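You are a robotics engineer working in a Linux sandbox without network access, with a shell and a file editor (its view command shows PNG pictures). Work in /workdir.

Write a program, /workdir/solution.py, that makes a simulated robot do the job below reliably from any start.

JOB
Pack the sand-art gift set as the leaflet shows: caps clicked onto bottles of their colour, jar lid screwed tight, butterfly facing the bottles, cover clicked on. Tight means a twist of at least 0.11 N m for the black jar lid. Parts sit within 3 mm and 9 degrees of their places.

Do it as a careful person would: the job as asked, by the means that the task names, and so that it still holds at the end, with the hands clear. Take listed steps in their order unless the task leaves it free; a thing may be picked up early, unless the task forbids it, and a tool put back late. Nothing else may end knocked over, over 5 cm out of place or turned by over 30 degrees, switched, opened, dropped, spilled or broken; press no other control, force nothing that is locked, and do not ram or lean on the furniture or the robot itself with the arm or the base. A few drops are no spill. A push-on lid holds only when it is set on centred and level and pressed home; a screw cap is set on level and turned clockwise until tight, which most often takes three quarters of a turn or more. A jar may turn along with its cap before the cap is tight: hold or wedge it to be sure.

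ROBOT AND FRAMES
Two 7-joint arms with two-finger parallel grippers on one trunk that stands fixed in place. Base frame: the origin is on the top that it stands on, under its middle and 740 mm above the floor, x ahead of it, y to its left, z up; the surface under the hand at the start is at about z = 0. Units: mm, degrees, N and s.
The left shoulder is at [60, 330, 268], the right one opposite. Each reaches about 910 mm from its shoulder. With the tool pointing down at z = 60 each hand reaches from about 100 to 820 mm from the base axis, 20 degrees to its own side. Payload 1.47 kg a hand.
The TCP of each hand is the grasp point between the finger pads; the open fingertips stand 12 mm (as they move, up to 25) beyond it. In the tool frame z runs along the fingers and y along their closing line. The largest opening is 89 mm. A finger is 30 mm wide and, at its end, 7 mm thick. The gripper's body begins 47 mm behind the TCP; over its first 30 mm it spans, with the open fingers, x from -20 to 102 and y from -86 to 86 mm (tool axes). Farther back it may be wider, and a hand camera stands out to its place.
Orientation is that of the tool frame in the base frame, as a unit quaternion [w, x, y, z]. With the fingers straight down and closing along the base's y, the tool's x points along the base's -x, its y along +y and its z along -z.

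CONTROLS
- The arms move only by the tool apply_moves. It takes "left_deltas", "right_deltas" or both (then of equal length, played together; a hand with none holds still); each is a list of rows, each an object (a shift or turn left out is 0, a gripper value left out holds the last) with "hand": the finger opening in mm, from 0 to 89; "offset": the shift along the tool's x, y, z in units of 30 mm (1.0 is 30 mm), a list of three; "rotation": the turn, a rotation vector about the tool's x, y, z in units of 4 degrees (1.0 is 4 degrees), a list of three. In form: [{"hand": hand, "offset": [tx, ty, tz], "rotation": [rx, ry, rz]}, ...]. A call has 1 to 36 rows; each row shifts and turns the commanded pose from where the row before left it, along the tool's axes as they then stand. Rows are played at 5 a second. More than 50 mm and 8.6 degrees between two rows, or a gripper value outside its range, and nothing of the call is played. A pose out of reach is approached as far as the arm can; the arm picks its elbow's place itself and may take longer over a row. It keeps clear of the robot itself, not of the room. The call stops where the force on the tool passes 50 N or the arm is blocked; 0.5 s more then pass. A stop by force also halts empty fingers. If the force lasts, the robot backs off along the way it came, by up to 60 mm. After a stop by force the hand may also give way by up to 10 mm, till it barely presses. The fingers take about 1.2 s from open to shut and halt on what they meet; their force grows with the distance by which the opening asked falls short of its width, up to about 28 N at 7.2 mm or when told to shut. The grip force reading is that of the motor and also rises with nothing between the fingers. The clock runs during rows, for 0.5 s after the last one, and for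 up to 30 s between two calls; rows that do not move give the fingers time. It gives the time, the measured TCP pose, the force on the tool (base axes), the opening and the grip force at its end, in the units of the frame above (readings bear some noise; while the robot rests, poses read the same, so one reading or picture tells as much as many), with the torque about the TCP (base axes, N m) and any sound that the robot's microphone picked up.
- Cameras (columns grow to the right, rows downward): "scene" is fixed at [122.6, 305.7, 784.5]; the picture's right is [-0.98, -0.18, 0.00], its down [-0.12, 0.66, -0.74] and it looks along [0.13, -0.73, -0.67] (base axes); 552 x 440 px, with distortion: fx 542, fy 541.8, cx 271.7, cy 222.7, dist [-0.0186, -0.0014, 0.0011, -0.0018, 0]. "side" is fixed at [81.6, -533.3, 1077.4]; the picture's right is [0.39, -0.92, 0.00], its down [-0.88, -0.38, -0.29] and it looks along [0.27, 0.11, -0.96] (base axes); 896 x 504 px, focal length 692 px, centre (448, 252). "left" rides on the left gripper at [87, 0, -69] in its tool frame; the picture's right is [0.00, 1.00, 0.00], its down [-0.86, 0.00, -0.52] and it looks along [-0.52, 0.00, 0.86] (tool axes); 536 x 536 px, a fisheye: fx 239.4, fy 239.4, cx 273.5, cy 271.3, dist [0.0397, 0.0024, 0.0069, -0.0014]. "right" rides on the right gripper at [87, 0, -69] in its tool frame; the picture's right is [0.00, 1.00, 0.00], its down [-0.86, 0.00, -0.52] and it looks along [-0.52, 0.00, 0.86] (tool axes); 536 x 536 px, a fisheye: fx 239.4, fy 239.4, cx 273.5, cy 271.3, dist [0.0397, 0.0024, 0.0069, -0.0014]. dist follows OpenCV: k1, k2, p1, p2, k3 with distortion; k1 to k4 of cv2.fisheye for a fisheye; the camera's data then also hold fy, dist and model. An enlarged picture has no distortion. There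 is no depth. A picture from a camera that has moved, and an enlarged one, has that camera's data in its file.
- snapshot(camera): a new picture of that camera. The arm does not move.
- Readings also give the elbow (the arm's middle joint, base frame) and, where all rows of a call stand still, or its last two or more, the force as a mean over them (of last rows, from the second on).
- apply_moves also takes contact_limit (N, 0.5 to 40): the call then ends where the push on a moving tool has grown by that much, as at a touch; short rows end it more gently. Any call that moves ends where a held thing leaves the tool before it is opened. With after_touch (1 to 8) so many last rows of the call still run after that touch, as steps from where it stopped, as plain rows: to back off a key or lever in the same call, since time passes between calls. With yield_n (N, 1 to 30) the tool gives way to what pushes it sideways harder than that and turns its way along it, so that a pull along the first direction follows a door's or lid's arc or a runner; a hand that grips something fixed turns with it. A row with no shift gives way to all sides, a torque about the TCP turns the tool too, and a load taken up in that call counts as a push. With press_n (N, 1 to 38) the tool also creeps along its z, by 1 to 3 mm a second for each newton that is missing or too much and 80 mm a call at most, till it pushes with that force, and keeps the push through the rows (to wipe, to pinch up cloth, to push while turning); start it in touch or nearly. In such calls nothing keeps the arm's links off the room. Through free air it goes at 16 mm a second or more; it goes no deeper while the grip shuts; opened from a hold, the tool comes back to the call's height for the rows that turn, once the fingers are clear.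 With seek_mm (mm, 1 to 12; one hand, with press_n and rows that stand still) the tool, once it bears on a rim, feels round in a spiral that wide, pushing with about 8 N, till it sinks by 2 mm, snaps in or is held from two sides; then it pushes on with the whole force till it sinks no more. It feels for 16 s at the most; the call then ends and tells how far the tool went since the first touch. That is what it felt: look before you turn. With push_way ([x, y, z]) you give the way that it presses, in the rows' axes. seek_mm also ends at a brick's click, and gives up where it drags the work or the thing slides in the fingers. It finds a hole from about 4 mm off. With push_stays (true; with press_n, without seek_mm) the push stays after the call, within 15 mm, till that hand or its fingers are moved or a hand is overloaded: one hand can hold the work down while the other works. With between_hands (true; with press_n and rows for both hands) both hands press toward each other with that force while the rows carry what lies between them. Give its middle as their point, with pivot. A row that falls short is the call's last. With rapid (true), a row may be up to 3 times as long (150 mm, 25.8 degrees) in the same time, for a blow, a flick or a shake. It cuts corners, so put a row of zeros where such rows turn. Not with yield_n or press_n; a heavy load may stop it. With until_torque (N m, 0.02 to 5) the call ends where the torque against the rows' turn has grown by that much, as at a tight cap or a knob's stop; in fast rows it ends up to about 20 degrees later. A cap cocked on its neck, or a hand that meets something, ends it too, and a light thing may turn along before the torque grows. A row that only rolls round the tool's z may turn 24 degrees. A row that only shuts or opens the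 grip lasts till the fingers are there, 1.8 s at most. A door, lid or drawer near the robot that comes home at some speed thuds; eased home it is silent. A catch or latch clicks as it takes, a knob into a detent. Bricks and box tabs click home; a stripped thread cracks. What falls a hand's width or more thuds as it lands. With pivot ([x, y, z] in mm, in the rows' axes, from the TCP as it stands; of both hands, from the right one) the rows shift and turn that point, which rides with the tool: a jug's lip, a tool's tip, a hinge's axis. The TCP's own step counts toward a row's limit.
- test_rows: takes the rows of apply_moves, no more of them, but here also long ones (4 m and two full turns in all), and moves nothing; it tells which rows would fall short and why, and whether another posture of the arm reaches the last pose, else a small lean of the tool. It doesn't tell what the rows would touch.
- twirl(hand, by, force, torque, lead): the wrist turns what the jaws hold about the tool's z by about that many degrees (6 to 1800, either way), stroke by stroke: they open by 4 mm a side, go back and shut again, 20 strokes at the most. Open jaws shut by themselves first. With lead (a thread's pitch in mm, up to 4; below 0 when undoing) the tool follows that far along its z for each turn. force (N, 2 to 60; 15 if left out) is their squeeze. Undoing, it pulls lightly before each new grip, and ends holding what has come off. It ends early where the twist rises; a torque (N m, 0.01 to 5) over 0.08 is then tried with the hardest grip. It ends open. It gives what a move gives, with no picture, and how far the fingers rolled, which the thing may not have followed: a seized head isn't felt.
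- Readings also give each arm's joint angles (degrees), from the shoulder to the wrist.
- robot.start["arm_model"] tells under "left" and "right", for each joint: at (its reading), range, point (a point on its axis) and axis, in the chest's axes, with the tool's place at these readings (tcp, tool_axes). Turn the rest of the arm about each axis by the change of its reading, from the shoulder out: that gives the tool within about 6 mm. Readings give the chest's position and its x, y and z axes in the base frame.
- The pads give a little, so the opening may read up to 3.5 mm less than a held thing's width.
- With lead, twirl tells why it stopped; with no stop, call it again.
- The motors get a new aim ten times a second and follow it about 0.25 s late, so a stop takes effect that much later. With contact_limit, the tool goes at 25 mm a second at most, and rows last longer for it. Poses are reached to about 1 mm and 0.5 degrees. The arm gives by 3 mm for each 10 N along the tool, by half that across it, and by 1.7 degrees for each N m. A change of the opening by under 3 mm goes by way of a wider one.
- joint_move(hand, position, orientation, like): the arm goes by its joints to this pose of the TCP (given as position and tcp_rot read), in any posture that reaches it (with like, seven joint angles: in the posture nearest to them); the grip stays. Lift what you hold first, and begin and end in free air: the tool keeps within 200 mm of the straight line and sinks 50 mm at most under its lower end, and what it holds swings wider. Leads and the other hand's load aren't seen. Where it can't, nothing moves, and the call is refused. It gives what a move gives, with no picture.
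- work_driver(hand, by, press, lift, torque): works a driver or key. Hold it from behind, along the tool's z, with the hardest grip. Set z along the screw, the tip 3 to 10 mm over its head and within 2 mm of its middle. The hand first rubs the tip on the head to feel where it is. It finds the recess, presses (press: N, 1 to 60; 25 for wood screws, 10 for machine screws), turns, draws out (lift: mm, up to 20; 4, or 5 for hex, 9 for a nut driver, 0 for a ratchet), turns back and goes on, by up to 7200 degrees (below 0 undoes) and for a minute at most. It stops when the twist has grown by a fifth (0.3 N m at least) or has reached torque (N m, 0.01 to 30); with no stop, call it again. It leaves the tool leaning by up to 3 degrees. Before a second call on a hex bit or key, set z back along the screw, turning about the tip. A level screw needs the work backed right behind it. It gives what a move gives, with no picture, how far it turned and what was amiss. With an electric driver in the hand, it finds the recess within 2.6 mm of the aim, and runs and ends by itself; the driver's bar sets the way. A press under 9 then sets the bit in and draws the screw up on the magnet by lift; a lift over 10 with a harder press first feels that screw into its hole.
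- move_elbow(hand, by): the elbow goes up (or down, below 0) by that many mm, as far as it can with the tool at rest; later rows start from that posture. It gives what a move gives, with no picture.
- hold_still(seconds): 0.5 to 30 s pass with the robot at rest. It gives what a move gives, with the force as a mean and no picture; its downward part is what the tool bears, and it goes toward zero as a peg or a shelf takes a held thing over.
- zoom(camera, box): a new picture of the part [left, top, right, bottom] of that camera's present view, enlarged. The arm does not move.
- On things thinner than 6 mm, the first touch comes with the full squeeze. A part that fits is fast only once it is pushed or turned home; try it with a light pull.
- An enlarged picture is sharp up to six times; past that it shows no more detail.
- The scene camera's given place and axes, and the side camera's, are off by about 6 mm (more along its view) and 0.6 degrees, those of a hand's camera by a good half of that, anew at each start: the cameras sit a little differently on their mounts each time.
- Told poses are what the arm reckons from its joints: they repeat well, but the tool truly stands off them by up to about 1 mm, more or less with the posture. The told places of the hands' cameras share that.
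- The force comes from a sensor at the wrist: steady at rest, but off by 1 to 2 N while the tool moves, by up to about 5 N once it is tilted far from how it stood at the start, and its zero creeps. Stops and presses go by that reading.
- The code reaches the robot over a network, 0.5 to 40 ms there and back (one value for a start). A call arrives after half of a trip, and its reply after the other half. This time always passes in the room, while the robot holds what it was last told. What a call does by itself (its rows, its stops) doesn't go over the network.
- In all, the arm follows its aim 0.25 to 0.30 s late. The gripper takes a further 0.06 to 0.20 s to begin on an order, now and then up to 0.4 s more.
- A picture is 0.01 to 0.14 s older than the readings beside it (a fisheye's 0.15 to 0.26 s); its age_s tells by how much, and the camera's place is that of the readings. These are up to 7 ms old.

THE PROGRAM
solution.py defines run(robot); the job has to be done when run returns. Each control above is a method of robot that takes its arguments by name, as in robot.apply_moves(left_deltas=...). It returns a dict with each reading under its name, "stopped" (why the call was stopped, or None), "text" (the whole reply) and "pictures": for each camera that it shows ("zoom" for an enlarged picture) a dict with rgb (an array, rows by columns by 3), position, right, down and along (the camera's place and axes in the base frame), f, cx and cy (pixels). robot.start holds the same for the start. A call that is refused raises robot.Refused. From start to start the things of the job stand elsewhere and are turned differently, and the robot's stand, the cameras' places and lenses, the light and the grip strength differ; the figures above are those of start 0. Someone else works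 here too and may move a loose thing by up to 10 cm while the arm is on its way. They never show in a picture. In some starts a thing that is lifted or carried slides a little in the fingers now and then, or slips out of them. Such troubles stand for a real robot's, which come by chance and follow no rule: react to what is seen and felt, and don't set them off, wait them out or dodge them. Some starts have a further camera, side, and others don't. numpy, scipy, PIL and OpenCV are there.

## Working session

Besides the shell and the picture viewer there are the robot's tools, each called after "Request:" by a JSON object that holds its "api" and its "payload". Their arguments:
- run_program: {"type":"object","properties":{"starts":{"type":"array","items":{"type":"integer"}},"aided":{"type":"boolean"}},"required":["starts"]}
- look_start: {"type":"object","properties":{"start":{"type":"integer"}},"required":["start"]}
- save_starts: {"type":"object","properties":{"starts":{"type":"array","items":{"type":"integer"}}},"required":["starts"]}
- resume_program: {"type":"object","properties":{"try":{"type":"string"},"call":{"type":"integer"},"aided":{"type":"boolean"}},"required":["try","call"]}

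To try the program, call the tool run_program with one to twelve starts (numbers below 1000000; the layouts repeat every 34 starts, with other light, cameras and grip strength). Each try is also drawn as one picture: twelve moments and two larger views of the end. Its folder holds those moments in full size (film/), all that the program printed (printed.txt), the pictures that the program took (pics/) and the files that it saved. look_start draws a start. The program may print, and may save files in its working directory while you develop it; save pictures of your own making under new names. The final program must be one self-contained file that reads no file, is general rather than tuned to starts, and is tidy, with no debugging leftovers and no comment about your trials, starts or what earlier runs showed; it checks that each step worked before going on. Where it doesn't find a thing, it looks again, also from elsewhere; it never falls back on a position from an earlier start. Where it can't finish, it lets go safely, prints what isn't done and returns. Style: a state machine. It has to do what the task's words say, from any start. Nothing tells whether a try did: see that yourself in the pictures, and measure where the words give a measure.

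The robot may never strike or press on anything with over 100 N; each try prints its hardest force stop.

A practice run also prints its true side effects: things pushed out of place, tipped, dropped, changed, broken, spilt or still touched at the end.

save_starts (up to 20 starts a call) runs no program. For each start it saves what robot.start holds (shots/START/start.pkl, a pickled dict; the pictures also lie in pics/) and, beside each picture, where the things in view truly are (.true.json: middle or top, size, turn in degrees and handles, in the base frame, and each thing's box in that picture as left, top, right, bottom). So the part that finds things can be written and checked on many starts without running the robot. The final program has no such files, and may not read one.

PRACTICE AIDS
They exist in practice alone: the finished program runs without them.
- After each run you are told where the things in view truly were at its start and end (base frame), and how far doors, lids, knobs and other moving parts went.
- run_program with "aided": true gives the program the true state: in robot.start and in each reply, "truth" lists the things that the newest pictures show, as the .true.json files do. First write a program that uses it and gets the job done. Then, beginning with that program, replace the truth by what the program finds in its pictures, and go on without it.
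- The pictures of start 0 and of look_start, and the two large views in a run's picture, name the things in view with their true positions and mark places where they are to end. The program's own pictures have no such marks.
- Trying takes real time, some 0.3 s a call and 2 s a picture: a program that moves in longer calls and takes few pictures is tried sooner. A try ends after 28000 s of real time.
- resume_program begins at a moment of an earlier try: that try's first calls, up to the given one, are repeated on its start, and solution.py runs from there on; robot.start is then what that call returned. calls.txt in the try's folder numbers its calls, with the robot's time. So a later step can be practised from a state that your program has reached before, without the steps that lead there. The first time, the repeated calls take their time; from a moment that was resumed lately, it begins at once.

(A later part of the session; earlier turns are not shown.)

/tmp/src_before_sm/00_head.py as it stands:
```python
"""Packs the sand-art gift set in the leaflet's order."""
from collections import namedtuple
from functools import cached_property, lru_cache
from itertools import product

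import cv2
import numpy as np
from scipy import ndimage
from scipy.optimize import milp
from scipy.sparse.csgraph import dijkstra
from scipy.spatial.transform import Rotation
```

View /workdir/view/a.png

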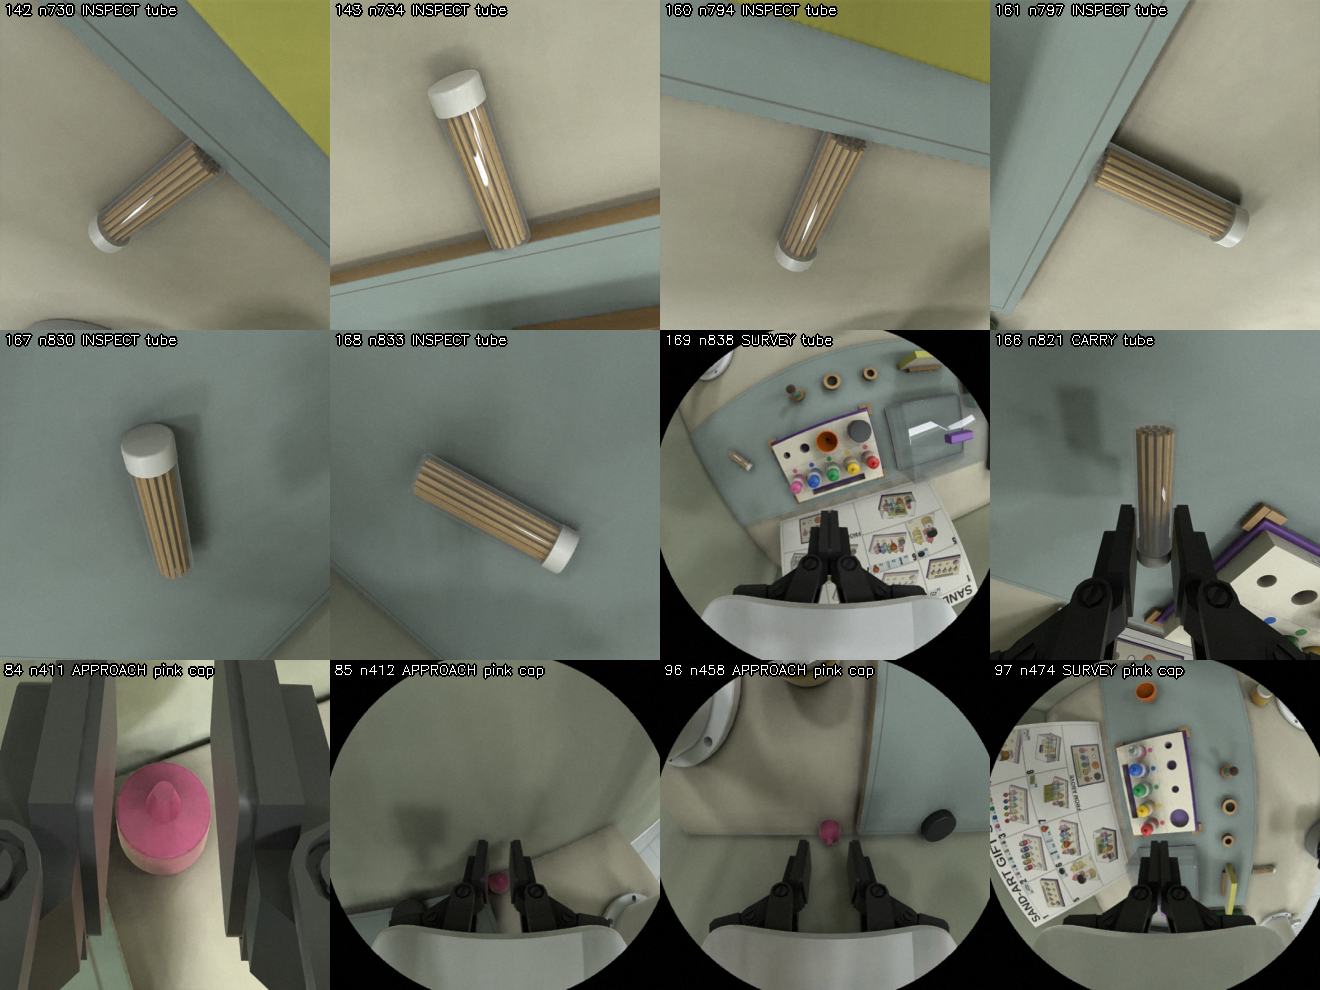

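```bash
cd /workdir && wc -l src/* && cat src/00_head.py src/10_geometry.py src/40_views.py src/45_shapes.py
```

```text
    12 src/00_head.py
   130 src/10_geometry.py
   169 src/20_body.py
   252 src/30_motion.py
    68 src/40_views.py
   231 src/45_shapes.py
    50 src/48_fitting.py
    86 src/50_room.py
   193 src/52_finding.py
   124 src/60_planner.py
   197 src/65_world.py
   153 src/70_scout.py
   335 src/80_job.py
  2000 total
"""Packs the sand-art gift set in the leaflet's order."""
from collections import namedtuple
from enum import Enum
from functools import cached_property, lru_cache
from itertools import product

import cv2
import numpy as np
from scipy import ndimage
from scipy.optimize import milp
from scipy.sparse.csgraph import dijkstra
from scipy.spatial.transform import Rotation
# ---------------------------------------------------------------- geometry

X, Y, UP = np.eye(3)
DOWN = np.diag([-1.0, 1.0, -1.0])


def unit(v):
    v = np.asarray(v, float)
    return v / np.maximum(np.linalg.norm(v, axis=-1, keepdims=True), 1e-12)


def spin(axis, degrees):
    """Rotation matrices about coordinate axis 0, 1 or 2, for one angle or an array of them."""
    a = np.radians(np.asarray(degrees, float))
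    i, j = (axis + 1) % 3, (axis + 2) % 3
    m = np.zeros(a.shape + (3, 3))
    m[..., axis, axis] = 1
    m[..., i, i] = m[..., j, j] = np.cos(a)
    m[..., j, i] = np.sin(a)
    m[..., i, j] = -np.sin(a)
    return m


def turn(vector):
    """The rotation matrix of a rotation vector in degrees."""
    return Rotation.from_rotvec(vector, degrees=True).as_matrix()


def turn_of(matrix):
    return Rotation.from_matrix(matrix).as_rotvec(degrees=True)


def angle_between(a, b):
    return np.degrees(np.arccos(np.clip(np.sum(unit(a) * unit(b), -1), -1, 1)))


def shortest_turn(a, b):
    """The smallest rotation that takes direction a to direction b."""
    return turn(unit(np.cross(a, b)) * angle_between(a, b))


def frame_along(axis):
    """A rotation whose third column is the axis."""
    side = unit(np.cross(axis, X if abs(axis[0]) < 0.8 else Y))
    return np.column_stack([side, np.cross(axis, side), axis])


def heading(degrees):
    return spin(2, degrees)[..., 0]


def tool_axes(yaw, pitch=0.0):
    """Fingers down, turned by yaw; a positive pitch raises the camera's side."""
    return spin(2, yaw) @ DOWN @ spin(1, pitch)


class Pose:
    """A place and an orientation."""

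    def __init__(self, p, R=np.eye(3)):
        self.p, self.R = np.array(p, float), np.array(R, float)

    def __matmul__(self, other):
        return Pose(self.at(other.p), self.R @ other.R)

    def __add__(self, shift):
        return Pose(self.p + shift, self.R)

    def at(self, points):
        return self.p + np.asarray(points, float) @ self.R.T

    def local(self, points):
        return (np.asarray(points, float) - self.p) @ self.R

    def inverse(self):
        return Pose(-self.p @ self.R, self.R.T)

    @property
    def axis(self):
        return self.R[:, 2]

    @property
    def tilt(self):
        return float(angle_between(self.axis, UP))


class Solid:
    """An obstacle: a box, or a cylinder about its z axis."""

    def __init__(self, pose, low, high, is_round=False):
        low, high = np.array(low, float), np.array(high, float)
        self.pose = Pose(pose.at((low + high) / 2), pose.R)
        self.half, self.is_round = (high - low) / 2, is_round
        self.extent = np.abs(pose.R) @ self.half

    @classmethod
    def cylinder(cls, pose, radius, z0, z1):
        return cls(pose, (-radius, -radius, z0), (radius, radius, z1), True)

    def distance(self, points):
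        q = np.abs(self.pose.local(points))
        if self.is_round:
            d = np.stack([np.hypot(q[..., 0], q[..., 1]), q[..., 2]], -1) - self.half[1:]
        else:
            d = q - self.half
        return np.sqrt(np.sum(np.maximum(d, 0) ** 2, -1)) + np.minimum(d.max(-1), 0)

    def hides(self, eye, points):
        """For which points the line of sight from the eye passes through the solid."""
        start = self.pose.local(eye)
        way = self.pose.local(points) - start + 1e-9
        ends = np.stack([(-self.half - start) / way, (self.half - start) / way])
        enter, leave = ends.min(0).max(-1), ends.max(0).min(-1)
        if self.is_round:
            a, b = np.sum(way[..., :2] ** 2, -1), way[..., :2] @ start[:2]
            root = np.sqrt(np.maximum(b * b - a * (start[:2] @ start[:2] - self.half[0] ** 2), 0))
            enter, leave = np.maximum(enter, (-b - root) / a), np.minimum(leave, (-b + root) / a)
        return (enter < leave) & (leave > 0) & (enter < 0.995)


def clearance(centres, radii, solids, enough=45.0):
    """The least gap between each set of balls (the last but one axis) and the solids, up to enough."""
    gap = np.full(centres.shape[:-2], enough)
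    sets, radii = centres.reshape((-1,) + centres.shape[-2:]), np.broadcast_to(radii, centres.shape[-2])
    low, high = sets.min(0) - radii[:, None] - enough, sets.max(0) + radii[:, None] + enough
    places, extents = np.reshape([(solid.pose.p, solid.extent) for solid in solids], (-1, 2, 1, 3)).swapaxes(0, 1)
    for solid, near in zip(solids, np.all((low < places + extents) & (high > places - extents), -1)):
        if near.any():
            gap = np.minimum(gap, (solid.distance(centres[..., near, :]) - radii[near]).min(-1))
    return gap
# ---------------------------------------------------------------- pictures

IMAGE_CIRCLE = 270


def camera_on(tool, mount_error):
    return tool @ CAMERA_MOUNT @ Pose(mount_error[:3], turn(mount_error[3:]))


def in_sight(eye, points, solids):
    clear = np.ones(np.shape(points)[:-1], bool)
    for solid in solids:
        clear &= ~solid.hides(eye, points)
    return clear


class View:
    """A picture from a hand's camera. Its place follows from the tool's and the mounting error."""

    def __init__(self, picture, position, width, mount_error):
        self.rgb = picture["rgb"].astype(np.float32)
        axes = np.column_stack([picture["right"], picture["down"], picture["along"]])
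        self.tool = Pose(position, Rotation.from_matrix(axes).as_matrix() @ CAMERA_MOUNT.R.T)
        self.pose = camera_on(self.tool, mount_error)
        self.hand = hand_solids(self.tool, width)
        self.focal = np.array([picture["f"], picture.get("fy", picture["f"])])
        self.centre = np.array([picture["cx"], picture["cy"]])
        self.bend = picture["dist"] if picture.get("model") == "fisheye" else None

    def frames(self, pixels):
        inside = np.all((pixels > 4) & (pixels < len(self.rgb) - 4), -1)
        return inside if self.bend is None else inside & (np.linalg.norm(pixels - self.centre, axis=-1) < IMAGE_CIRCLE)

    def sees(self, points, solids=()):
        """Which points lie in the picture, hidden neither by the hand nor by the solids."""
        return self.frames(self.project(points)) & in_sight(self.pose.p, points, [*self.hand, *solids])

    def stretch(self, angle):
        return 1 + sum(k * angle ** (2 * i + 2) for i, k in enumerate(self.bend))

    def project(self, points):
        q = self.pose.local(points)
        if self.bend is None:
            return q[..., :2] / np.maximum(q[..., 2:], 1e-3) * self.focal + self.centre
        off_axis = np.maximum(np.hypot(q[..., :1], q[..., 1:2]), 1e-9)
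        angle = np.arctan2(off_axis, q[..., 2:])
        return q[..., :2] / off_axis * angle * self.stretch(angle) * self.focal + self.centre

    def rays(self, pixels):
        flat = (np.asarray(pixels, float) - self.centre) / self.focal
        if self.bend is None:
            return unit(np.concatenate([flat, np.ones_like(flat[..., :1])], -1)) @ self.pose.R.T
        angle = bent = np.linalg.norm(flat, axis=-1, keepdims=True)
        for _ in range(6):
            angle = bent / self.stretch(angle)
        return np.concatenate([unit(flat) * np.sin(angle), np.cos(angle)], -1) @ self.pose.R.T

    def on_level(self, pixels, z):
        rays = self.rays(pixels)
        return self.pose.p + rays * (z - self.pose.p[2]) / rays[..., 2:]

    def colours(self, pixels, image=None):
        """The picture's values at these pixels; zero outside it."""
        image = self.rgb if image is None else image
        flat = np.reshape(pixels, (-1, 2)).astype(np.float32)
        rows = np.vstack([flat, np.zeros((256 - len(flat) % 256, 2), np.float32)]).reshape(-1, 256, 2)
        values = cv2.remap(image, rows, None, cv2.INTER_LINEAR).reshape((-1,) + image.shape[2:])
        return values[:len(flat)].reshape(np.shape(pixels)[:-1] + image.shape[2:])
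# ---------------------------------------------------------------- the shapes of the parts

Hold = namedtuple("Hold", "pose width cost")  # the part's pose in the tool frame, and the fingers' opening
Skin = namedtuple("Skin", "points normals paints")  # the normals' lengths are areas
POOR_HOLD = 120  # what it costs to hold a part by a second band


class Turned:
    """A part that is round about its z axis.

    Each ring is (z, radius, paint up to the next ring). The fingers take it within a band (z, z,
    width), best the first. It can rest at the tilts in rests, and it rights itself when it is let go
    leaning by up to lean degrees. It is brought home with the tool up to steepest degrees off its axis.
    """

    yaws = [0]

    def __init__(self, rings, bands, rests, grooves=(), lean=0, steepest=60):
        self.z, self.r = (np.array([ring[k] for ring in rings], float) for k in (0, 1))
        self.paints = [ring[2] for ring in rings[:-1]]
        self.normals = unit(np.column_stack([np.diff(self.z), -np.diff(self.r)]))
        self.bands, self.rests, self.grooves, self.lean, self.steepest = bands, rests, grooves, lean, steepest
        self.height, self.radius = self.z[-1], self.r.max()
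        self.middle = np.array([0, 0, self.height / 2])
        self.size = np.hypot(self.radius, self.height / 2)
        around = heading(np.arange(0, 360, 22.5))
        self.outline = (self.r[:, None, None] * around + self.z[:, None, None] * UP).reshape(-1, 3)
        self.balls = np.array([(0, 0, z, self.radius)
                               for z in np.linspace(self.radius / 2, self.height - self.radius / 2, 5)])

    def radius_at(self, z):
        return np.interp(z, self.z + np.arange(len(self.z)) * 1e-6, self.r, -1, -1)

    def solids(self, pose):
        """Cylinders that cover it; nothing may pass under the overhang of an upright part."""
        rises = np.nonzero(np.diff(self.z) > 0)[0]
        radii = np.maximum(self.r[rises], self.r[rises + 1])
        if pose.tilt < 10:
            radii = np.maximum.accumulate(radii[::-1])[::-1]
        return [Solid.cylinder(pose, r, self.z[rises[radii == r][0]], self.z[rises[radii == r][-1] + 1])
                for r in np.unique(radii)]

    @cached_property
    def holds(self):
        """The ways to hold it: by its side at any pitch, or by its two ends."""
        found = [hold._replace(cost=hold.cost + POOR_HOLD * k)
                 for k, band in enumerate(self.bands) for hold in self.side_holds(*band)]
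        if 90 in self.rests:
            for side, across, depth in product((-1, 1), range(-12, 13, 3), (3, 5, 8)):
                R = np.column_stack([side * Y, side * UP, X])
                place = self.middle + R @ (across, 0, depth - fingertip(self.height))
                found.append(Hold(Pose(place, R).inverse(), self.height, 40 + abs(across) - depth))
        return found

    def side_holds(self, low, high, width):
        zs, tip = np.arange(low + 0.25, high, 0.5), fingertip(width)
        wanted, step = min(high - low - 1, 20), 1.5 if high - low < 20 else 3
        for pitch, across in product(range(-170, 181, 10), np.arange(-15, 15.1, 3)):
            R = tool_axes(0, pitch)
            for along in np.arange(low - 21, high + 21, step):
                pose = Pose(np.array([across, 0, along]) - R[:, 2] * (tip - 6), R).inverse()
                x, _, z = pose.at(zs[:, None] * UP).T
                inset = np.minimum(15 - np.abs(x), tip - z)
                held = (inset > 2) & (z > tip - 38)
                if held.sum() < 8:
                    continue
                sideways, wide, deep = pose.at(self.outline).T
                in_palm = (abs(sideways) < 24) & (deep < tip - 42)
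                in_fingers = (abs(sideways) < 16) & (abs(wide) > width / 2 + 1.5) & (deep < tip + 1)
                if not np.any(in_palm | in_fingers):
                    yield Hold(pose, width, 40 * max(1 - held.sum() / 2 / wanted, 0) + 4 * max(7 - inset[held].max(), 0)
                               + 0.4 * abs(x[held].mean()) + 0.2 * abs(zs[held].mean() - self.height / 2))

    @cached_property
    def pinches(self):
        """Ways to pinch it between any two spots that face each other, askew too."""
        lengths = np.append(0, np.cumsum(np.hypot(np.diff(self.z), np.diff(self.r))))
        z, r = (np.interp(np.union1d(lengths, np.arange(0, lengths[-1], 1.5)), lengths, a) for a in (self.z, self.r))
        surface = (r[:, None, None] * heading(np.arange(0, 360, 7.5)) + z[:, None, None] * UP).reshape(-1, 3)
        found = []
        for skew, pitch in product(range(-90, 91, 10), range(0, 360, 15)):
            R = spin(1, pitch) @ spin(0, skew)
            x, y, z = R @ surface.T
            for across, tip in product(np.arange(x.min() - 9, x.max() + 9, 4), z.min() + np.arange(4, 26, 2)):
                inset = np.minimum(15 - np.abs(x - across), tip - z)
                low, high = y[inset > -1].min(initial=99), y[inset > -1].max(initial=-99)
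                a, b = (inset > 1.5) & (y < low + 0.9), (inset > 1.5) & (y > high - 0.9)
                if a.any() and b.any() and 10 < high - low < 72:
                    width = np.round(high - low)
                    slant = np.hypot(x[a, None] - x[b], z[a, None] - z[b]).min() / width
                    if slant < 0.4:
                        shallow = max(6 - min(inset[a].max(), inset[b].max()), 0)
                        found.append(Hold(Pose((-across, -(low + high) / 2, fingertip(width) - tip), R), width,
                                          120 * slant + 12 * shallow))
        return found

    def twins(self, pose, step=15):
        """The poses that look the same as this one, the first with its y level."""
        R = spin(2, np.degrees(np.arctan2(pose.axis[1], pose.axis[0]))) @ spin(1, pose.tilt)
        return [Pose(pose.p, R @ own) for own in spin(2, np.arange(0, 360, step))]

    def can_seat(self, hold):
        """Whether it can be brought home in this hold: by its first band, and leaning little enough."""
        return hold.width == self.bands[0][2] and angle_between(hold.pose.axis, -UP) < self.steepest + 1

    @cached_property
    def skin(self):
        spacing, found = np.sqrt(self.radius * (self.radius + self.height)) / 6, []
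        for i, (outward, upward) in enumerate(self.normals):
            length = np.hypot(self.z[i + 1] - self.z[i], self.r[i + 1] - self.r[i])
            rows = int(np.ceil(length / spacing))
            for k in range(rows):
                z, r = (a[i] + (a[i + 1] - a[i]) * (k + 0.5) / rows for a in (self.z, self.r))
                count = max(int(2 * np.pi * r / spacing), 3)
                area = length / rows * 2 * np.pi * r / count
                found += [(r * out + z * UP, (outward * out + upward * UP) * area, self.paints[i])
                          for out in heading((np.arange(count) + k / 2) * 360 / count)]
        return Skin(*map(np.array, zip(*found)))

    def edges(self, eye):
        """Points and directions of the edges that show from the eye, all in the part's frame."""
        away, bearing = np.hypot(*eye[:2]), np.degrees(np.arctan2(eye[1], eye[0]))
        found = [circle((0, 0, z), r) for z, r in self.grooves if (eye[2] - z) * (z - self.height / 2) > 0]
        for i, (outward, upward) in enumerate(self.normals):
            lean = self.r[i] * outward - upward * (eye[2] - self.z[i])
            if abs(lean) < outward * away and self.z[i + 1] - self.z[i] > 2:
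                for side in (-1, 1):
                    out = heading(bearing + side * np.degrees(np.arccos(lean / outward / away)))
                    found.append(segment(*(self.r[j] * out + self.z[j] * UP for j in (i, i + 1))))
            if i:
                ring, along = circle((0, 0, self.z[i]), self.r[i])
                sight = unit(eye - ring)
                facing = [n[0] * np.sum(unit(ring * [1, 1, 0]) * sight, 1) + n[1] * sight[:, 2] > 0
                          for n in self.normals[i - 1:i + 1]]
                marked = self.paints[i] != self.paints[i - 1] or self.normals[i] @ self.normals[i - 1] < 0.4
                shows = facing[0] | facing[1] if marked else facing[0] ^ facing[1]
                found.append((ring[shows], along[shows]))
        points, directions = map(np.vstack, zip(*found))
        path = points[:, None] + unit(eye - points)[:, None] * np.arange(1.5, 60, 2)[:, None]
        shows = np.all(np.hypot(path[..., 0], path[..., 1]) > self.radius_at(path[..., 2]) - 0.3, 1)
        return points[shows], directions[shows]


class Slab:
    """A part that is known by a painted box, which the fingers take across its x from above.

    The box stands on a clear body, if there is one. Its +x face is painted back.
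    """

    lean, steepest = 0, 20

    def __init__(self, size, rests, back="own", body=(0, 0, 0), chamfer=0.0):
        self.half, self.rests, self.back, self.chamfer = np.array(size) / 2, rests, back, chamfer
        self.height, self.size = body[2] + size[2], np.linalg.norm(self.half)
        self.middle = np.array([0, 0, self.height - self.half[2]])
        self.yaws = range(0, 360, 15)
        self.boxes = [(self.middle - self.half, self.middle + self.half)]
        if body[2]:
            self.boxes.append((np.array(body) * [-0.5, -0.5, 0], np.array(body) * [0.5, 0.5, 1]))
        self.outline = np.array([corner for box in self.boxes for corner in product(*zip(*box))])
        low, high = self.boxes[-1]
        steps = [np.linspace(a + 6, b - 6, int((b - a) / 22) + 1) for a, b in zip(low, high)]
        self.balls = np.array([(*p, 9) for p in product(*steps) if np.any((p < low + 7) | (p > high - 7))])

    def solids(self, pose):
        return [Solid(pose, *box) for box in self.boxes]

    @cached_property
    def holds(self):
        width, found = 2 * self.half[0], []
        depth = min(2 * self.half[2] - 3, 26)
        for yaw, pitch in product((90, 270), range(-40, 41, 10)):
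            R = tool_axes(yaw, pitch)
            tips = (self.height - depth + 15 * abs(R[2, 0])) * UP
            found.append(Hold(Pose(tips - R[:, 2] * fingertip(width), R).inverse(), width, 0.5 * abs(pitch)))
        return found

    def twins(self, pose, step=180):
        return [pose] + [Pose(pose.p, pose.R @ spin(2, 180))] * (self.back == "own")

    def can_seat(self, hold):
        return angle_between(hold.pose.axis, -UP) < self.steepest + 1

    @cached_property
    def skin(self):
        found = []
        for k, side in product(range(3), (-1, 1)):
            counts = np.where(np.arange(3) == k, 1, np.ceil(self.half * 12 / self.size).clip(3)).astype(int)
            normal = side * np.eye(3)[k]
            area = 4 * self.half.prod() / self.half[k] / counts.prod()
            found += [(self.middle + self.half * (normal + (2 * np.array(cell) + 1) / counts - 1), normal * area,
                       self.back if normal[0] > 0 else "own") for cell in np.ndindex(*counts)]
        return Skin(*map(np.array, zip(*found)))

    def edges(self, eye):
        found, half = [], self.half - self.chamfer
        for signs in product((-1, 0, 1), repeat=3):
            along, middle = 1 - np.abs(signs), self.middle + half * signs
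            if along.sum() == 1 and np.any((eye - middle) * signs > 0):
                found.append(segment(middle - half * along, middle + half * along))
        return tuple(map(np.vstack, zip(*found)))


def circle(centre, radius):
    angles = np.linspace(0, 360, int(radius * 4) + 4, endpoint=False)
    return np.array(centre) + radius * heading(angles), heading(angles + 90)


def segment(a, b):
    points = np.linspace(a, b, int(np.linalg.norm(b - a) / 1.5) + 2)[1:-1]
    return points, np.tile(unit(b - a), (len(points), 1))


BOTTLE = Turned([(0, 0, "own"), (0, 12.5, "own"), (1.5, 14, "own"), (37, 14, "white"), (40, 14, "white"),
                 (44, 11.3, "white"), (44, 7.4, "white"), (51.5, 7.4, "white"), (53, 6.2, "foil"), (53, 0, "")],
                bands=[(2, 40, 28)], rests=(0, 90), lean=8)
CAP = Turned([(0, 0, "own"), (0, 11, "own"), (13, 11, "own"), (15.5, 4, "own"), (25, 2.2, "own"), (25, 0, "")],
             bands=[(0, 13, 22), (16, 25, 6.5)], rests=(0, 90, 127), grooves=[(0, 7.8)], lean=25, steepest=20)
JAR = Turned([(0, 0, "own"), (0, 17.3, "own"), (1.5, 19, "own"), (34, 19, "own"), (34, 15.8, "foil"),
              (42, 15.5, "foil"), (42, 0, "")], bands=[(2, 34, 38)], rests=(0, 90, 180), lean=15)
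LID = Turned([(0, 0, "own"), (0, 20.2, "own"), (11.3, 20.2, "own"), (12, 19.5, "gloss"), (12, 0, "")],
             bands=[(0, 11.5, 40.4)], rests=(0, 90, 180), grooves=[(0, 16.5)], lean=30, steepest=20)
FUNNEL = Turned([(0, 0, "own"), (0, 6.3, "own"), (14, 6.3, "own"), (14, 10.5, "own"),
                 (35, 20, "own"), (44, 20, "own"), (44, 0, "")],
                bands=[(35, 44, 40)], rests=(0, 68, 180), grooves=[(44, 18)])
TUBE = Turned([(0, 0, "own"), (0, 8, "own"), (1, 9, "own"), (60, 9, "white"), (68, 9, "white"),
               (68, 0, "")], bands=[(2, 68, 18)], rests=(0, 90))
BRUSH = Turned([(0, 0, "own"), (0, 6.4, "own"), (41, 6.4, "foil"), (52, 6.6, "bristles"), (64, 8, "bristles"),
                (70, 4.5, "bristles"), (70, 0, "")], bands=[(46, 70, 16)], rests=(0, 91))
CARD = Slab((12, 118, 77), rests=(0, 90), back="plain")
COVER = Slab((16, 60, 18), rests=(0,), body=(148, 208, 85), chamfer=0.5)
```

```bash
cd /workdir && cat src/48_fitting.py src/52_finding.py src/70_scout.py
```

```text
# ---------------------------------------------------------------- fitting shapes to pictures


def edge_strengths(view, pixels, across):
    """How sharply the colour changes at even steps across each edge point."""
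    colours = view.colours(pixels[:, None] + across[:, None] * EDGE_STEPS[:, None])
    level = colours.mean(-1, keepdims=True)
    shade = np.concatenate([level, 2 * (colours - level)], -1) / (level.mean(1, keepdims=True) + 40)
    strength = np.linalg.norm(ndimage.gaussian_filter1d(shade, 1.5, axis=1, order=1), axis=-1)
    return np.maximum(strength - 0.7 * ndimage.uniform_filter1d(strength, 13, axis=1), 0)


EDGE_STEPS = np.linspace(-1, 1, 61)


def fit_edges(views, shape, place, spread, reach=6.0, rounds=4, solids=()):
    """Finds the numbers x for which the shape, at place(x, view), lies on the edges in the views.

    Each number is thought to be zero within its spread. Also gives the share of edges that were found.
    """
    spread = np.array(spread, float)
    x, share = np.zeros(len(spread)), 0.0
    for span in np.geomspace(reach, 1.8, rounds):
        slopes, strengths = [], []
        for view in views:
            pose = place(x, view)
            points, directions = shape.edges(pose.local(view.pose.p))
            shown = view.sees(pose.at(points), solids)
            points, directions = points[shown], directions[shown]
            if len(points) < 10:
                continue
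            pixels = view.project(pose.at(points))
            normals = unit(view.project(pose.at(points + 0.1 * directions)) - pixels)[:, ::-1] * [1, -1]
            scale = view.focal[0] / np.linalg.norm(pose.at(points) - view.pose.p, axis=1, keepdims=True)
            moved = [view.project(place(x + 0.01 * step, view).at(points)) for step in np.eye(len(x))]
            slopes.append(np.sum((moved - pixels) * normals, -1).T / scale / 0.01)
            strengths.append(edge_strengths(view, pixels, normals * scale * span))
        if not slopes:
            return x, 0.0
        slopes, strengths, offsets = np.vstack(slopes), np.vstack(strengths), EDGE_STEPS * span
        strengths = (strengths / (strengths + 0.02)) ** 2
        change = np.zeros(len(x))
        for blur in np.geomspace(span / 2.5, span / 8, 14):
            near = strengths * np.exp(-0.5 * ((offsets - (slopes @ change)[:, None]) / blur) ** 2)
            mass = near.sum(1)
            weights, aims = mass / (mass + 0.15), near @ offsets / (mass + 1e-9)
            prior = np.diag((2 * blur / spread) ** 2)
            change = np.linalg.solve(slopes.T * weights @ slopes + prior, slopes.T @ (weights * aims) - prior @ x)
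        x, share = x + change, np.mean(np.minimum(near.max(1) / 0.15, 1))
    return x, share
# ---------------------------------------------------------------- finding parts by their paint

# Hue, saturation and brightness are four numbers each: no, yes, yes, no. A paint may also look like its sheen.
Paint = namedtuple("Paint", "hue saturation brightness weight sheen", defaults=[None])
ANY, LIT = (-999, -998, 998, 999), (0.05, 0.25, 98, 99)
PAINTS = {
    "red": Paint((-8, -1, 11, 18), (0.15, 0.45, 2, 3), LIT, 1),
    "orange": Paint((10, 16, 28, 34), (0.55, 0.75, 2, 3), LIT, 1),
    "sticks": Paint((16, 26, 41, 50), (0.12, 0.28, 0.5, 0.65), (0.1, 0.3, 0.8, 1.2), 1),
    "gold": Paint((30, 38, 49, 56), (0.17, 0.45, 2, 3), LIT, 1),
    "yellow": Paint((35, 41, 51, 56), (0.25, 0.58, 2, 3), LIT, 1),
    "lime": Paint((50, 55, 65, 72), (0.2, 0.38, 2, 3), LIT, 1),
    "green": Paint((82, 104, 150, 165), (0.12, 0.31, 2, 3), LIT, 1),
    "teal": Paint((155, 167, 187, 198), (0.18, 0.45, 2, 3), LIT, 1),
    "blue": Paint((198, 210, 235, 248), (0.1, 0.34, 2, 3), LIT, 1),
    "purple": Paint((248, 260, 290, 300), (0.14, 0.32, 2, 3), LIT, 1),
    "pink": Paint((-56, -42, -7, 1), (0.1, 0.32, 2, 3), LIT, 1),
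    "black": Paint(ANY, (-2, -1, 0.15, 0.4), (-2, -1, 0.42, 0.95), 1),
    "gloss": Paint(ANY, (-2, -1, 0.15, 0.4), (-2, -1, 0.42, 0.95), 1, "grey"),
    "grey": Paint(ANY, (-2, -1, 0.15, 0.4), (-2, -1, 0.6, 1.3), 0),
    "bristles": Paint((-15, 5, 35, 55), (0.05, 0.2, 0.45, 0.6), (-2, -1, 0.6, 0.95), 0.5),
    "white": Paint(ANY, (-2, -1, 0.05, 0.22), (0.35, 1.15, 98, 99), 0.3),
    "foil": Paint(ANY, (-2, -1, 0.2, 0.4), ANY, 0),
    "plain": Paint(ANY, ANY, ANY, 0),
}
MAT_TINT = np.array([0.94, 1.0, 0.98])
Match = namedtuple("Match", "score share pose")  # the area that fits the paints, in all and as a share


def white_point(views, room):
    """The colour that grey has in these views, judged by the mat."""
    grid = room.tray.at(level_grid(*np.array(MAT)[:, :2], MAT_TOP, 10)).reshape(-1, 3)
    seen = [view.colours(view.project(grid[view.sees(grid, room.furniture)])) for view in views]
    return (np.median(np.vstack(seen), 0) / MAT_TINT).astype(np.float32)


class Evidence:
    """What a view says for or against a paint at each pixel."""

    def __init__(self, view, white):
        self.view, self.maps, self.masks = view, {}, {}
        size = len(view.rgb)
        hsv = cv2.cvtColor(cv2.GaussianBlur(view.rgb, (0, 0), 0.7 if view.bend is not None else 2) / white,
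                           cv2.COLOR_RGB2HSV)
        pixels = np.stack(np.meshgrid(*[np.arange(1.5, size, 4)] * 2), -1)
        self.far = view.pose.p + 3000 * view.rays(pixels)
        self.inside = view.frames(pixels)
        hsv[..., 0] -= 360 * (hsv[..., 0] > 303)
        hsv[..., 2] /= np.median(hsv[2::4, 2::4, 2][view.sees(self.far) | (pixels[..., 1] < 4)])
        self.hsv = hsv

    def votes(self, name):
        if name not in self.maps:
            paint = PAINTS[name]
            votes = np.min([np.interp(self.hsv[..., k], paint[k], (-1, 1, 1, -1)) for k in range(3)], 0)
            votes = np.minimum(votes, votes * paint.weight).astype(np.float32)
            self.maps[name] = np.maximum(votes, self.votes(paint.sheen)) if paint.sheen else votes
        return self.maps[name]

    def free_of(self, solids):
        """Where none of the solids shows."""
        for solid in solids:
            if solid not in self.masks:
                self.masks[solid] = ~solid.hides(self.view.pose.p, self.far)
        free = np.all([self.inside] + [self.masks[solid] for solid in solids], 0)
        return cv2.resize(free.astype(np.float32), self.hsv.shape[:2])

    def sheet(self, paints, known):
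        """A layer of votes for each paint, and a last one for where no known thing shows.

        A known thing, given as (paint, solid), may hide a part, and may pass for one of a like paint.
        """
        known = [*known, *(("black", solid) for solid in self.view.hand)]
        free = self.free_of([solid for _, solid in known])
        layers = [self.votes(paint) * np.where(self.votes(paint) < 0, free, self.free_of(
            [solid for other, solid in known if looks_like(paint, other)])) for paint in paints]
        return np.dstack(layers + [free])


def looks_like(paint, other):
    """Whether a thing in the other paint, or in many (None), can be taken for this paint."""
    if other is None or PAINTS[paint].hue == ANY:
        return True
    a, b = PAINTS[paint].hue, PAINTS[other].hue
    return b != ANY and a[1] < b[3] and b[0] < a[2]


class Finder:
    """Looks for one part in some views."""

    def __init__(self, part, evidence, known, room):
        self.shape, self.room = part.shape, room
        skin = self.shape.skin
        paints, self.layers = np.unique(skin.paints, return_inverse=True)
        self.own = list(paints).index("own")
        paints = [part.paint if paint == "own" else paint for paint in paints]
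        self.gains = np.array([PAINTS[paint].weight for paint in paints])[self.layers]
        self.areas = np.linalg.norm(skin.normals, axis=1)
        self.sheets = [(e.view, e.sheet(paints, known)) for e in evidence]

    def weigh(self, middles, R):
        """For each pose: the area that fits less that which doesn't, and the most that this could be."""
        skin, turned = self.shape.skin, R.transpose(0, 2, 1)
        points, normals = middles[:, None] + (skin.points - self.shape.middle) @ turned, skin.normals @ turned
        score, most = np.zeros((2, len(middles)))
        normals = normals * (self.room.insert.distance(points) > 0)[..., None]
        for view, sheet in self.sheets:
            nearness = min(1, 300 / np.linalg.norm(middles[0] - view.pose.p)) ** 3
            if nearness > 0.15:
                facing = np.sum(normals * unit(view.pose.p - points), -1)
                area = nearness * np.maximum(facing - 0.2 * self.areas, 0)
                values = view.colours(view.project(points), sheet)
                votes = values[:, np.arange(len(self.layers)), self.layers]
                score += np.sum(area * votes, 1)
                most += np.sum(area * np.maximum(values[..., -1] * self.gains, votes), 1)
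        return score, most

    def match(self, pose):
        score, most = self.weigh(pose.at(self.shape.middle)[None], pose.R[None])
        return Match(score[0], score[0] / (most[0] + 30), pose)

    def spots(self, grid, count):
        """The places in the grid above which most of the part's own paint shows."""
        grid = grid + (self.room.floor(grid) + max(self.shape.middle[2] - 12, 10))[..., None] * UP
        amount = 0
        for view, sheet in self.sheets:
            patches = cv2.GaussianBlur(np.maximum(sheet[..., self.own], 0), (0, 0), view.focal[0] / 70)
            amount += view.colours(view.project(grid), patches) * (np.linalg.norm(grid - view.pose.p, axis=-1) < 480)
        peaks = (amount == ndimage.maximum_filter(amount, 9)) & (amount > max(0.1, 0.15 * amount.max()))
        return grid[peaks][np.argsort(-amount[peaks])[:count]]

    def guesses(self, spot):
        """The best resting pose near the spot for each tilt that the part can have."""
        found = []
        for tilt in self.shape.rests + (30,) * (self.shape.lean > 20):
            yaws = range(0, 360, 30) if tilt % 180 else self.shape.yaws
            shifts = level_grid((-2, -2), (2, 2), 0, 1 if len(yaws) > 1 else 0.4).reshape(-1, 3)
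            shifts *= min(self.shape.size / 4, 8)
            R = np.repeat(spin(2, yaws) @ spin(1, tilt), len(shifts), 0)
            middles = spot + np.tile(shifts, (len(yaws), 1))
            middles[:, 2] = self.room.floor(middles) - np.min((self.shape.outline - self.shape.middle) @ R[0, 2])
            scores = self.weigh(middles, R)[0]
            found.append((scores.max(), middles[scores.argmax()], R[scores.argmax()], tilt % 180 == 0))
        return found

    def improve(self, middle, R, level):
        """Climbs from a guess to the best match near it. A level guess stays level and on the ground."""
        rng, x = np.random.default_rng(0), np.zeros(6)
        spread = np.array([4, 4, 0, 0, 0, 8.0] if level else [4, 4, 3, 10, 10, 10.0])
        for _ in range(8):
            tries = x + rng.normal(size=(30 if level else 70, 6)) * spread
            middles, turns = middle + tries[:, :3], turn(tries[:, 3:]) @ R
            scores, most = self.weigh(middles, turns)
            outlines = middles[:, None] + (self.shape.outline - self.shape.middle) @ turns.transpose(0, 2, 1)
            gaps = clearance(outlines, np.zeros(1), self.room.supports)
            best = tries[np.argsort(0.02 * most * np.minimum(np.abs(gaps), 6) - scores)[:len(tries) // 6]]
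            x, spread = best.mean(0), 0.3 * spread + 0.7 * np.sqrt(np.mean((best - x) ** 2, 0))
        return self.match(Pose(middle + x[:3], turn(x[3:]) @ R) @ Pose(-self.shape.middle))

    def search(self, grid, places, tilts):
        """Matches above a level grid: at so many places, with so many tilts each. The best comes first."""
        guesses = [guess for spot in self.spots(grid, places)
                   for guess in sorted(self.guesses(spot), key=lambda guess: -guess[0])[:tilts]]
        least = -0.5 * abs(max([guess[0] for guess in guesses], default=0)) - 200
        matches = [self.improve(*guess[1:]) for guess in guesses if guess[0] > least]
        return sorted((match for match in matches if match.score > 0), key=lambda match: -match.score)


def share_out(offers):
    """Of (part, match) offers, those that explain most while no part has two places and no place two parts."""
    middles = np.array([match.pose.at(part.shape.middle) for part, match in offers])
    near = np.array([clearance(middles[:, None], np.zeros(1), part.shape.solids(match.pose)) < 5
                     for part, match in offers])
    rivals = np.triu(near | near.T | [[a is b for a, _ in offers] for b, _ in offers], 1)
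    pairs = np.eye(len(offers))[np.argwhere(rivals)].sum(1)
    chosen = milp([-match.score * match.share ** 0.5 for _, match in offers], integrality=1, bounds=(0, 1),
                  constraints=(pairs, 0, 1)).x
    return dict(offer for offer, taken in zip(offers, chosen) if taken > 0.5)


def nudged(shape, pose, x):
    """The pose shifted by x[:3] and turned about the shape's middle by x[3:]."""
    return Pose(pose.at(shape.middle) + x[:3], turn(x[3:]) @ pose.R) @ Pose(-shape.middle)


def fit_pose(views, shape, pose, spread, solids=(), reach=5.0):
    """The pose nearby in which the shape lies on the edges in the views, and the share of edges found."""
    x, share = fit_edges(views, shape, lambda x, _: nudged(shape, pose, x), spread, reach, solids=solids)
    return nudged(shape, pose, x), share


ANY_WAY, ON_LEVEL = (4, 4, 4, 10, 10, 10), (4, 4, 0.1, 0.01, 0.01, 10)  # how far a fit may shift and turn a part
SLIGHTLY, IN_SEAT = (1.5, 1.5, 0.1, 0.01, 0.01, 2), (0.5, 0.5, 3, 1, 1, 2)
# ---------------------------------------------------------------- keeping track of the parts

LOOKOUTS = np.array([  # the camera's place and what it looks at, in the tray's frame
    [(-40, 0, 330), (0, 0, 0)], [(-60, 210, 330), (-20, 240, 0)], [(-190, 280, 310), (-240, 290, 0)],
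    [(-170, 50, 310), (-230, 40, 0)], [(-200, -200, 310), (-290, -220, 0)],
    [(-40, -210, 310), (-30, -220, 0)], [(110, -255, 300), (170, -270, 0)]], float)
TRAY_LOOKOUTS = np.array([*([80 * heading(bearing) + 230 * UP, TRAY_TOP * UP] for bearing in (250, 180, 110)),
                          *LOOKOUTS[[0, 1, 3, 5]]])
LEVELS = (0, MAT_TOP, WELL_FLOOR, TRAY_TOP)


class Scout:
    """Finds the parts with the working arm's camera."""

    def __init__(self, world):
        self.world, self.arm, self.white, self.surveys = world, world.arm, None, 0

    def go_to_lookout(self, eye, target):
        shifts = np.array(list(product((0, 40), (0, 40), (0, 30))))
        tray = self.world.room.tray
        self.world.look_from(tray.at(target), tray.at(eye + shifts), np.linalg.norm(shifts, axis=1))

    def tray_views(self, lookouts):
        views = []
        for eye, target in lookouts:
            self.go_to_lookout(eye, target)
            views.append(self.arm.zoom(self.world.room.tray.at(TRAY_TOP * UP), 115))
        return views

    def evidence(self, views):
        return [Evidence(view, self.white) for view in views]

    def finder(self, part, evidence):
        others = [(other.paint, solid) for other in self.world.parts
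                  if other is not part and (other is not part.host or other.paint == part.paint or not other.packed)
                  for solid in (other.solids[:1] if other.shape is COVER else other.solids)]
        return Finder(part, evidence, self.world.room.painted + others, self.world.room)

    def screens(self, part):
        """What may hide the part's edges."""
        others = [solid for other in self.world.parts if other is not part for solid in other.solids]
        return self.world.room.furniture + [self.world.room.mat] + others

    def survey(self):
        """Looks over the whole work place, each time from other places, and finds the loose parts anew."""
        room, loose = self.world.room, [part for part in self.world.parts if not part.packed]
        shift, views = 45 * heading(100 * self.surveys) * (self.surveys > 0), []
        self.surveys += 1
        for eye, target in LOOKOUTS:
            self.go_to_lookout(eye + shift, target)
            views.append(self.arm.snapshot())
            self.world.unknown = [room.work_area]
        for part in loose:
            part.move_to(None)
        self.white = white_point(views, room)
        evidence, grid = self.evidence(views), room.tray.at(level_grid((-400, -335), (280, 400), 0, 5))
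        for kind in (Slab, Turned):
            offers = [(part, match) for part in loose if isinstance(part.shape, kind)
                      for match in self.offers(part, evidence, grid)]
            for part, match in share_out(offers).items() if offers else ():
                part.move_to(match.pose)
        self.world.unknown = []

    def offers(self, part, evidence, grid):
        """Where the part may be. A place counts for little once a close look has not found it there."""
        finder = self.finder(part, evidence)
        matches = finder.search(grid, 10, 2)
        if part.may_seat:
            matches.append(finder.match(self.world.seat(part)))
        for match in matches:
            middle = match.pose.at(part.shape.middle)
            misses = sum(np.linalg.norm(middle - place) < 20 for place in part.not_at)
            if match.share > 0.05:
                yield match._replace(score=match.score * 0.1 ** misses)

    def inspect(self, part):
        """Pins the part's pose down from close by. Tells whether it is there."""
        shape, screens, ground = part.shape, self.screens(part), self.world.room.tray.p[2]
        views = self.world.close_views(part, 2)
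        finder = self.finder(part, self.evidence(views))
        matches = finder.search(part.middle * [1, 1, 0] + level_grid((-24, -24), (24, 24), 0, 4), 1, 4)
        guesses = [part.pose] + [match.pose for match in matches]
        if part.may_seat and self.world.off_seat(part)[0] < 25:
            guesses.append(self.world.seat(part))
        fits = [fit_pose(views, shape, guess, ANY_WAY, screens, reach) for guess in guesses for reach in (5, 2.2)]
        pose, edges = max(fits, key=lambda fit: fit[1] + finder.match(fit[0]).share)
        paint = finder.match(pose).share
        note("inspect", part, pose, edges=edges, paint=paint)
        if edges < 0.3 or paint < -0.15 or edges + paint < 0.7:
            part.not_at.append(part.middle)
            return False
        at_rest = settled(shape, pose, ground)
        if at_rest:
            pose = fit_pose(views, shape, at_rest, ON_LEVEL, screens, 2.2)[0]
        part.move_to(pose, exact=True)
        note("settled", part, pose)
        return True

    def refit(self, part, spread):
        """The part's pose as it shows from where the hand stands; None if it is not there."""
        self.arm.rest()
        view = self.arm.zoom(part.middle, part.shape.size + 18)
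        pose, edges = fit_pose([view], part.shape, part.pose, spread, self.screens(part), 3.5)
        paint = self.finder(part, self.evidence([view])).match(pose).share
        note("refit", part, pose, edges=edges, paint=paint, shift=pose.at(part.shape.middle) - part.middle)
        return None if paint < 0 and edges + paint / 2 < 0.4 else pose if edges > 0.35 else part.pose

    def gone(self, parts, views):
        """Those of the parts that the views show not to be where they were."""
        evidence = self.evidence(views)
        shares = [self.finder(part, evidence).improve(part.middle, part.pose.R, part.pose.tilt < 1).share
                  for part in parts]
        note("gone", None, None, shares={part.name: round(float(share), 2) for part, share in zip(parts, shares)})
        return [part for part, share in zip(parts, shares) if share < -0.25]

    def in_hand(self, part, hold, view):
        """The hold as the view shows it: the part may have slid down, or swung between the fingers."""
        down = unit(-UP @ view.tool.R * [1, 0, 1])
        pads = Pose((0, 0, fingertip(hold.width) - 7))

        def slid(x):
            shift = x[0] * down + x[1] * np.cross(Y, down) + x[2] * Y
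            return (pads + shift) @ Pose((0, 0, 0), spin(1, x[3]) @ spin(0, x[4])) @ pads.inverse() @ hold.pose

        def fit(guess, spread, reach):
            x, share = fit_edges([view], part.shape, lambda x, _: view.tool @ slid(guess + x), spread, reach)
            return share, guess + x

        unmoved = fit(np.zeros(5), [0.4, 0.4, 0.2, 0.4, 0.3], 1.8)[0]
        share, x = max((fit(np.array([slide, 0, 0, swing, 0]), [3, 0.4, 0.2, 3, 0.3], 4)
                        for slide, swing in product((0, 6, 12), (0, -14, 14))),
                       key=lambda found: found[0] - 0.01 * abs(found[1][3]))
        note("in hand", part, view.tool @ hold.pose, unmoved=unmoved, share=share, x=x)
        return hold._replace(pose=slid(x)) if share - 0.01 * abs(x[3]) > unmoved + 0.15 else hold

    def seat_shift(self, part, hold, view):
        """How far the part's seat shows off its reckoned place, as the arm stands."""
        screens = self.screens(part.host or part) + part.shape.solids(view.tool @ hold.pose)
        screens = [solid for solid in screens if solid is not self.world.room.insert]
        shape, pose = (part.host.shape, part.host.pose) if part.host else (TrayTop(), self.world.room.tray)
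        x, share = fit_edges([view], shape, lambda x, _: pose + (*x, 0), [1, 1], 2.5, solids=screens)
        note("seat", None, None, share=share, x=x)
        return np.append(x, 0) * (share > 0.35)


def settled(shape, pose, ground):
    """The pose at rest on something level, if it is nearly that."""
    tilt = min(shape.rests, key=lambda rest: abs(rest - pose.tilt))
    axis = spin(2, np.degrees(np.arctan2(pose.axis[1], pose.axis[0]))) @ spin(1, tilt) @ UP
    middle, R = pose.at(shape.middle), shortest_turn(pose.axis, axis) @ pose.R
    rests = [resting(shape, np.append(middle[:2], ground + level), R) for level in LEVELS]
    nearest = min(rests, key=lambda rest: abs(rest.at(shape.middle)[2] - middle[2]))
    return nearest if abs(tilt - pose.tilt) < 11 and abs(nearest.at(shape.middle)[2] - middle[2]) < 3 else None
```

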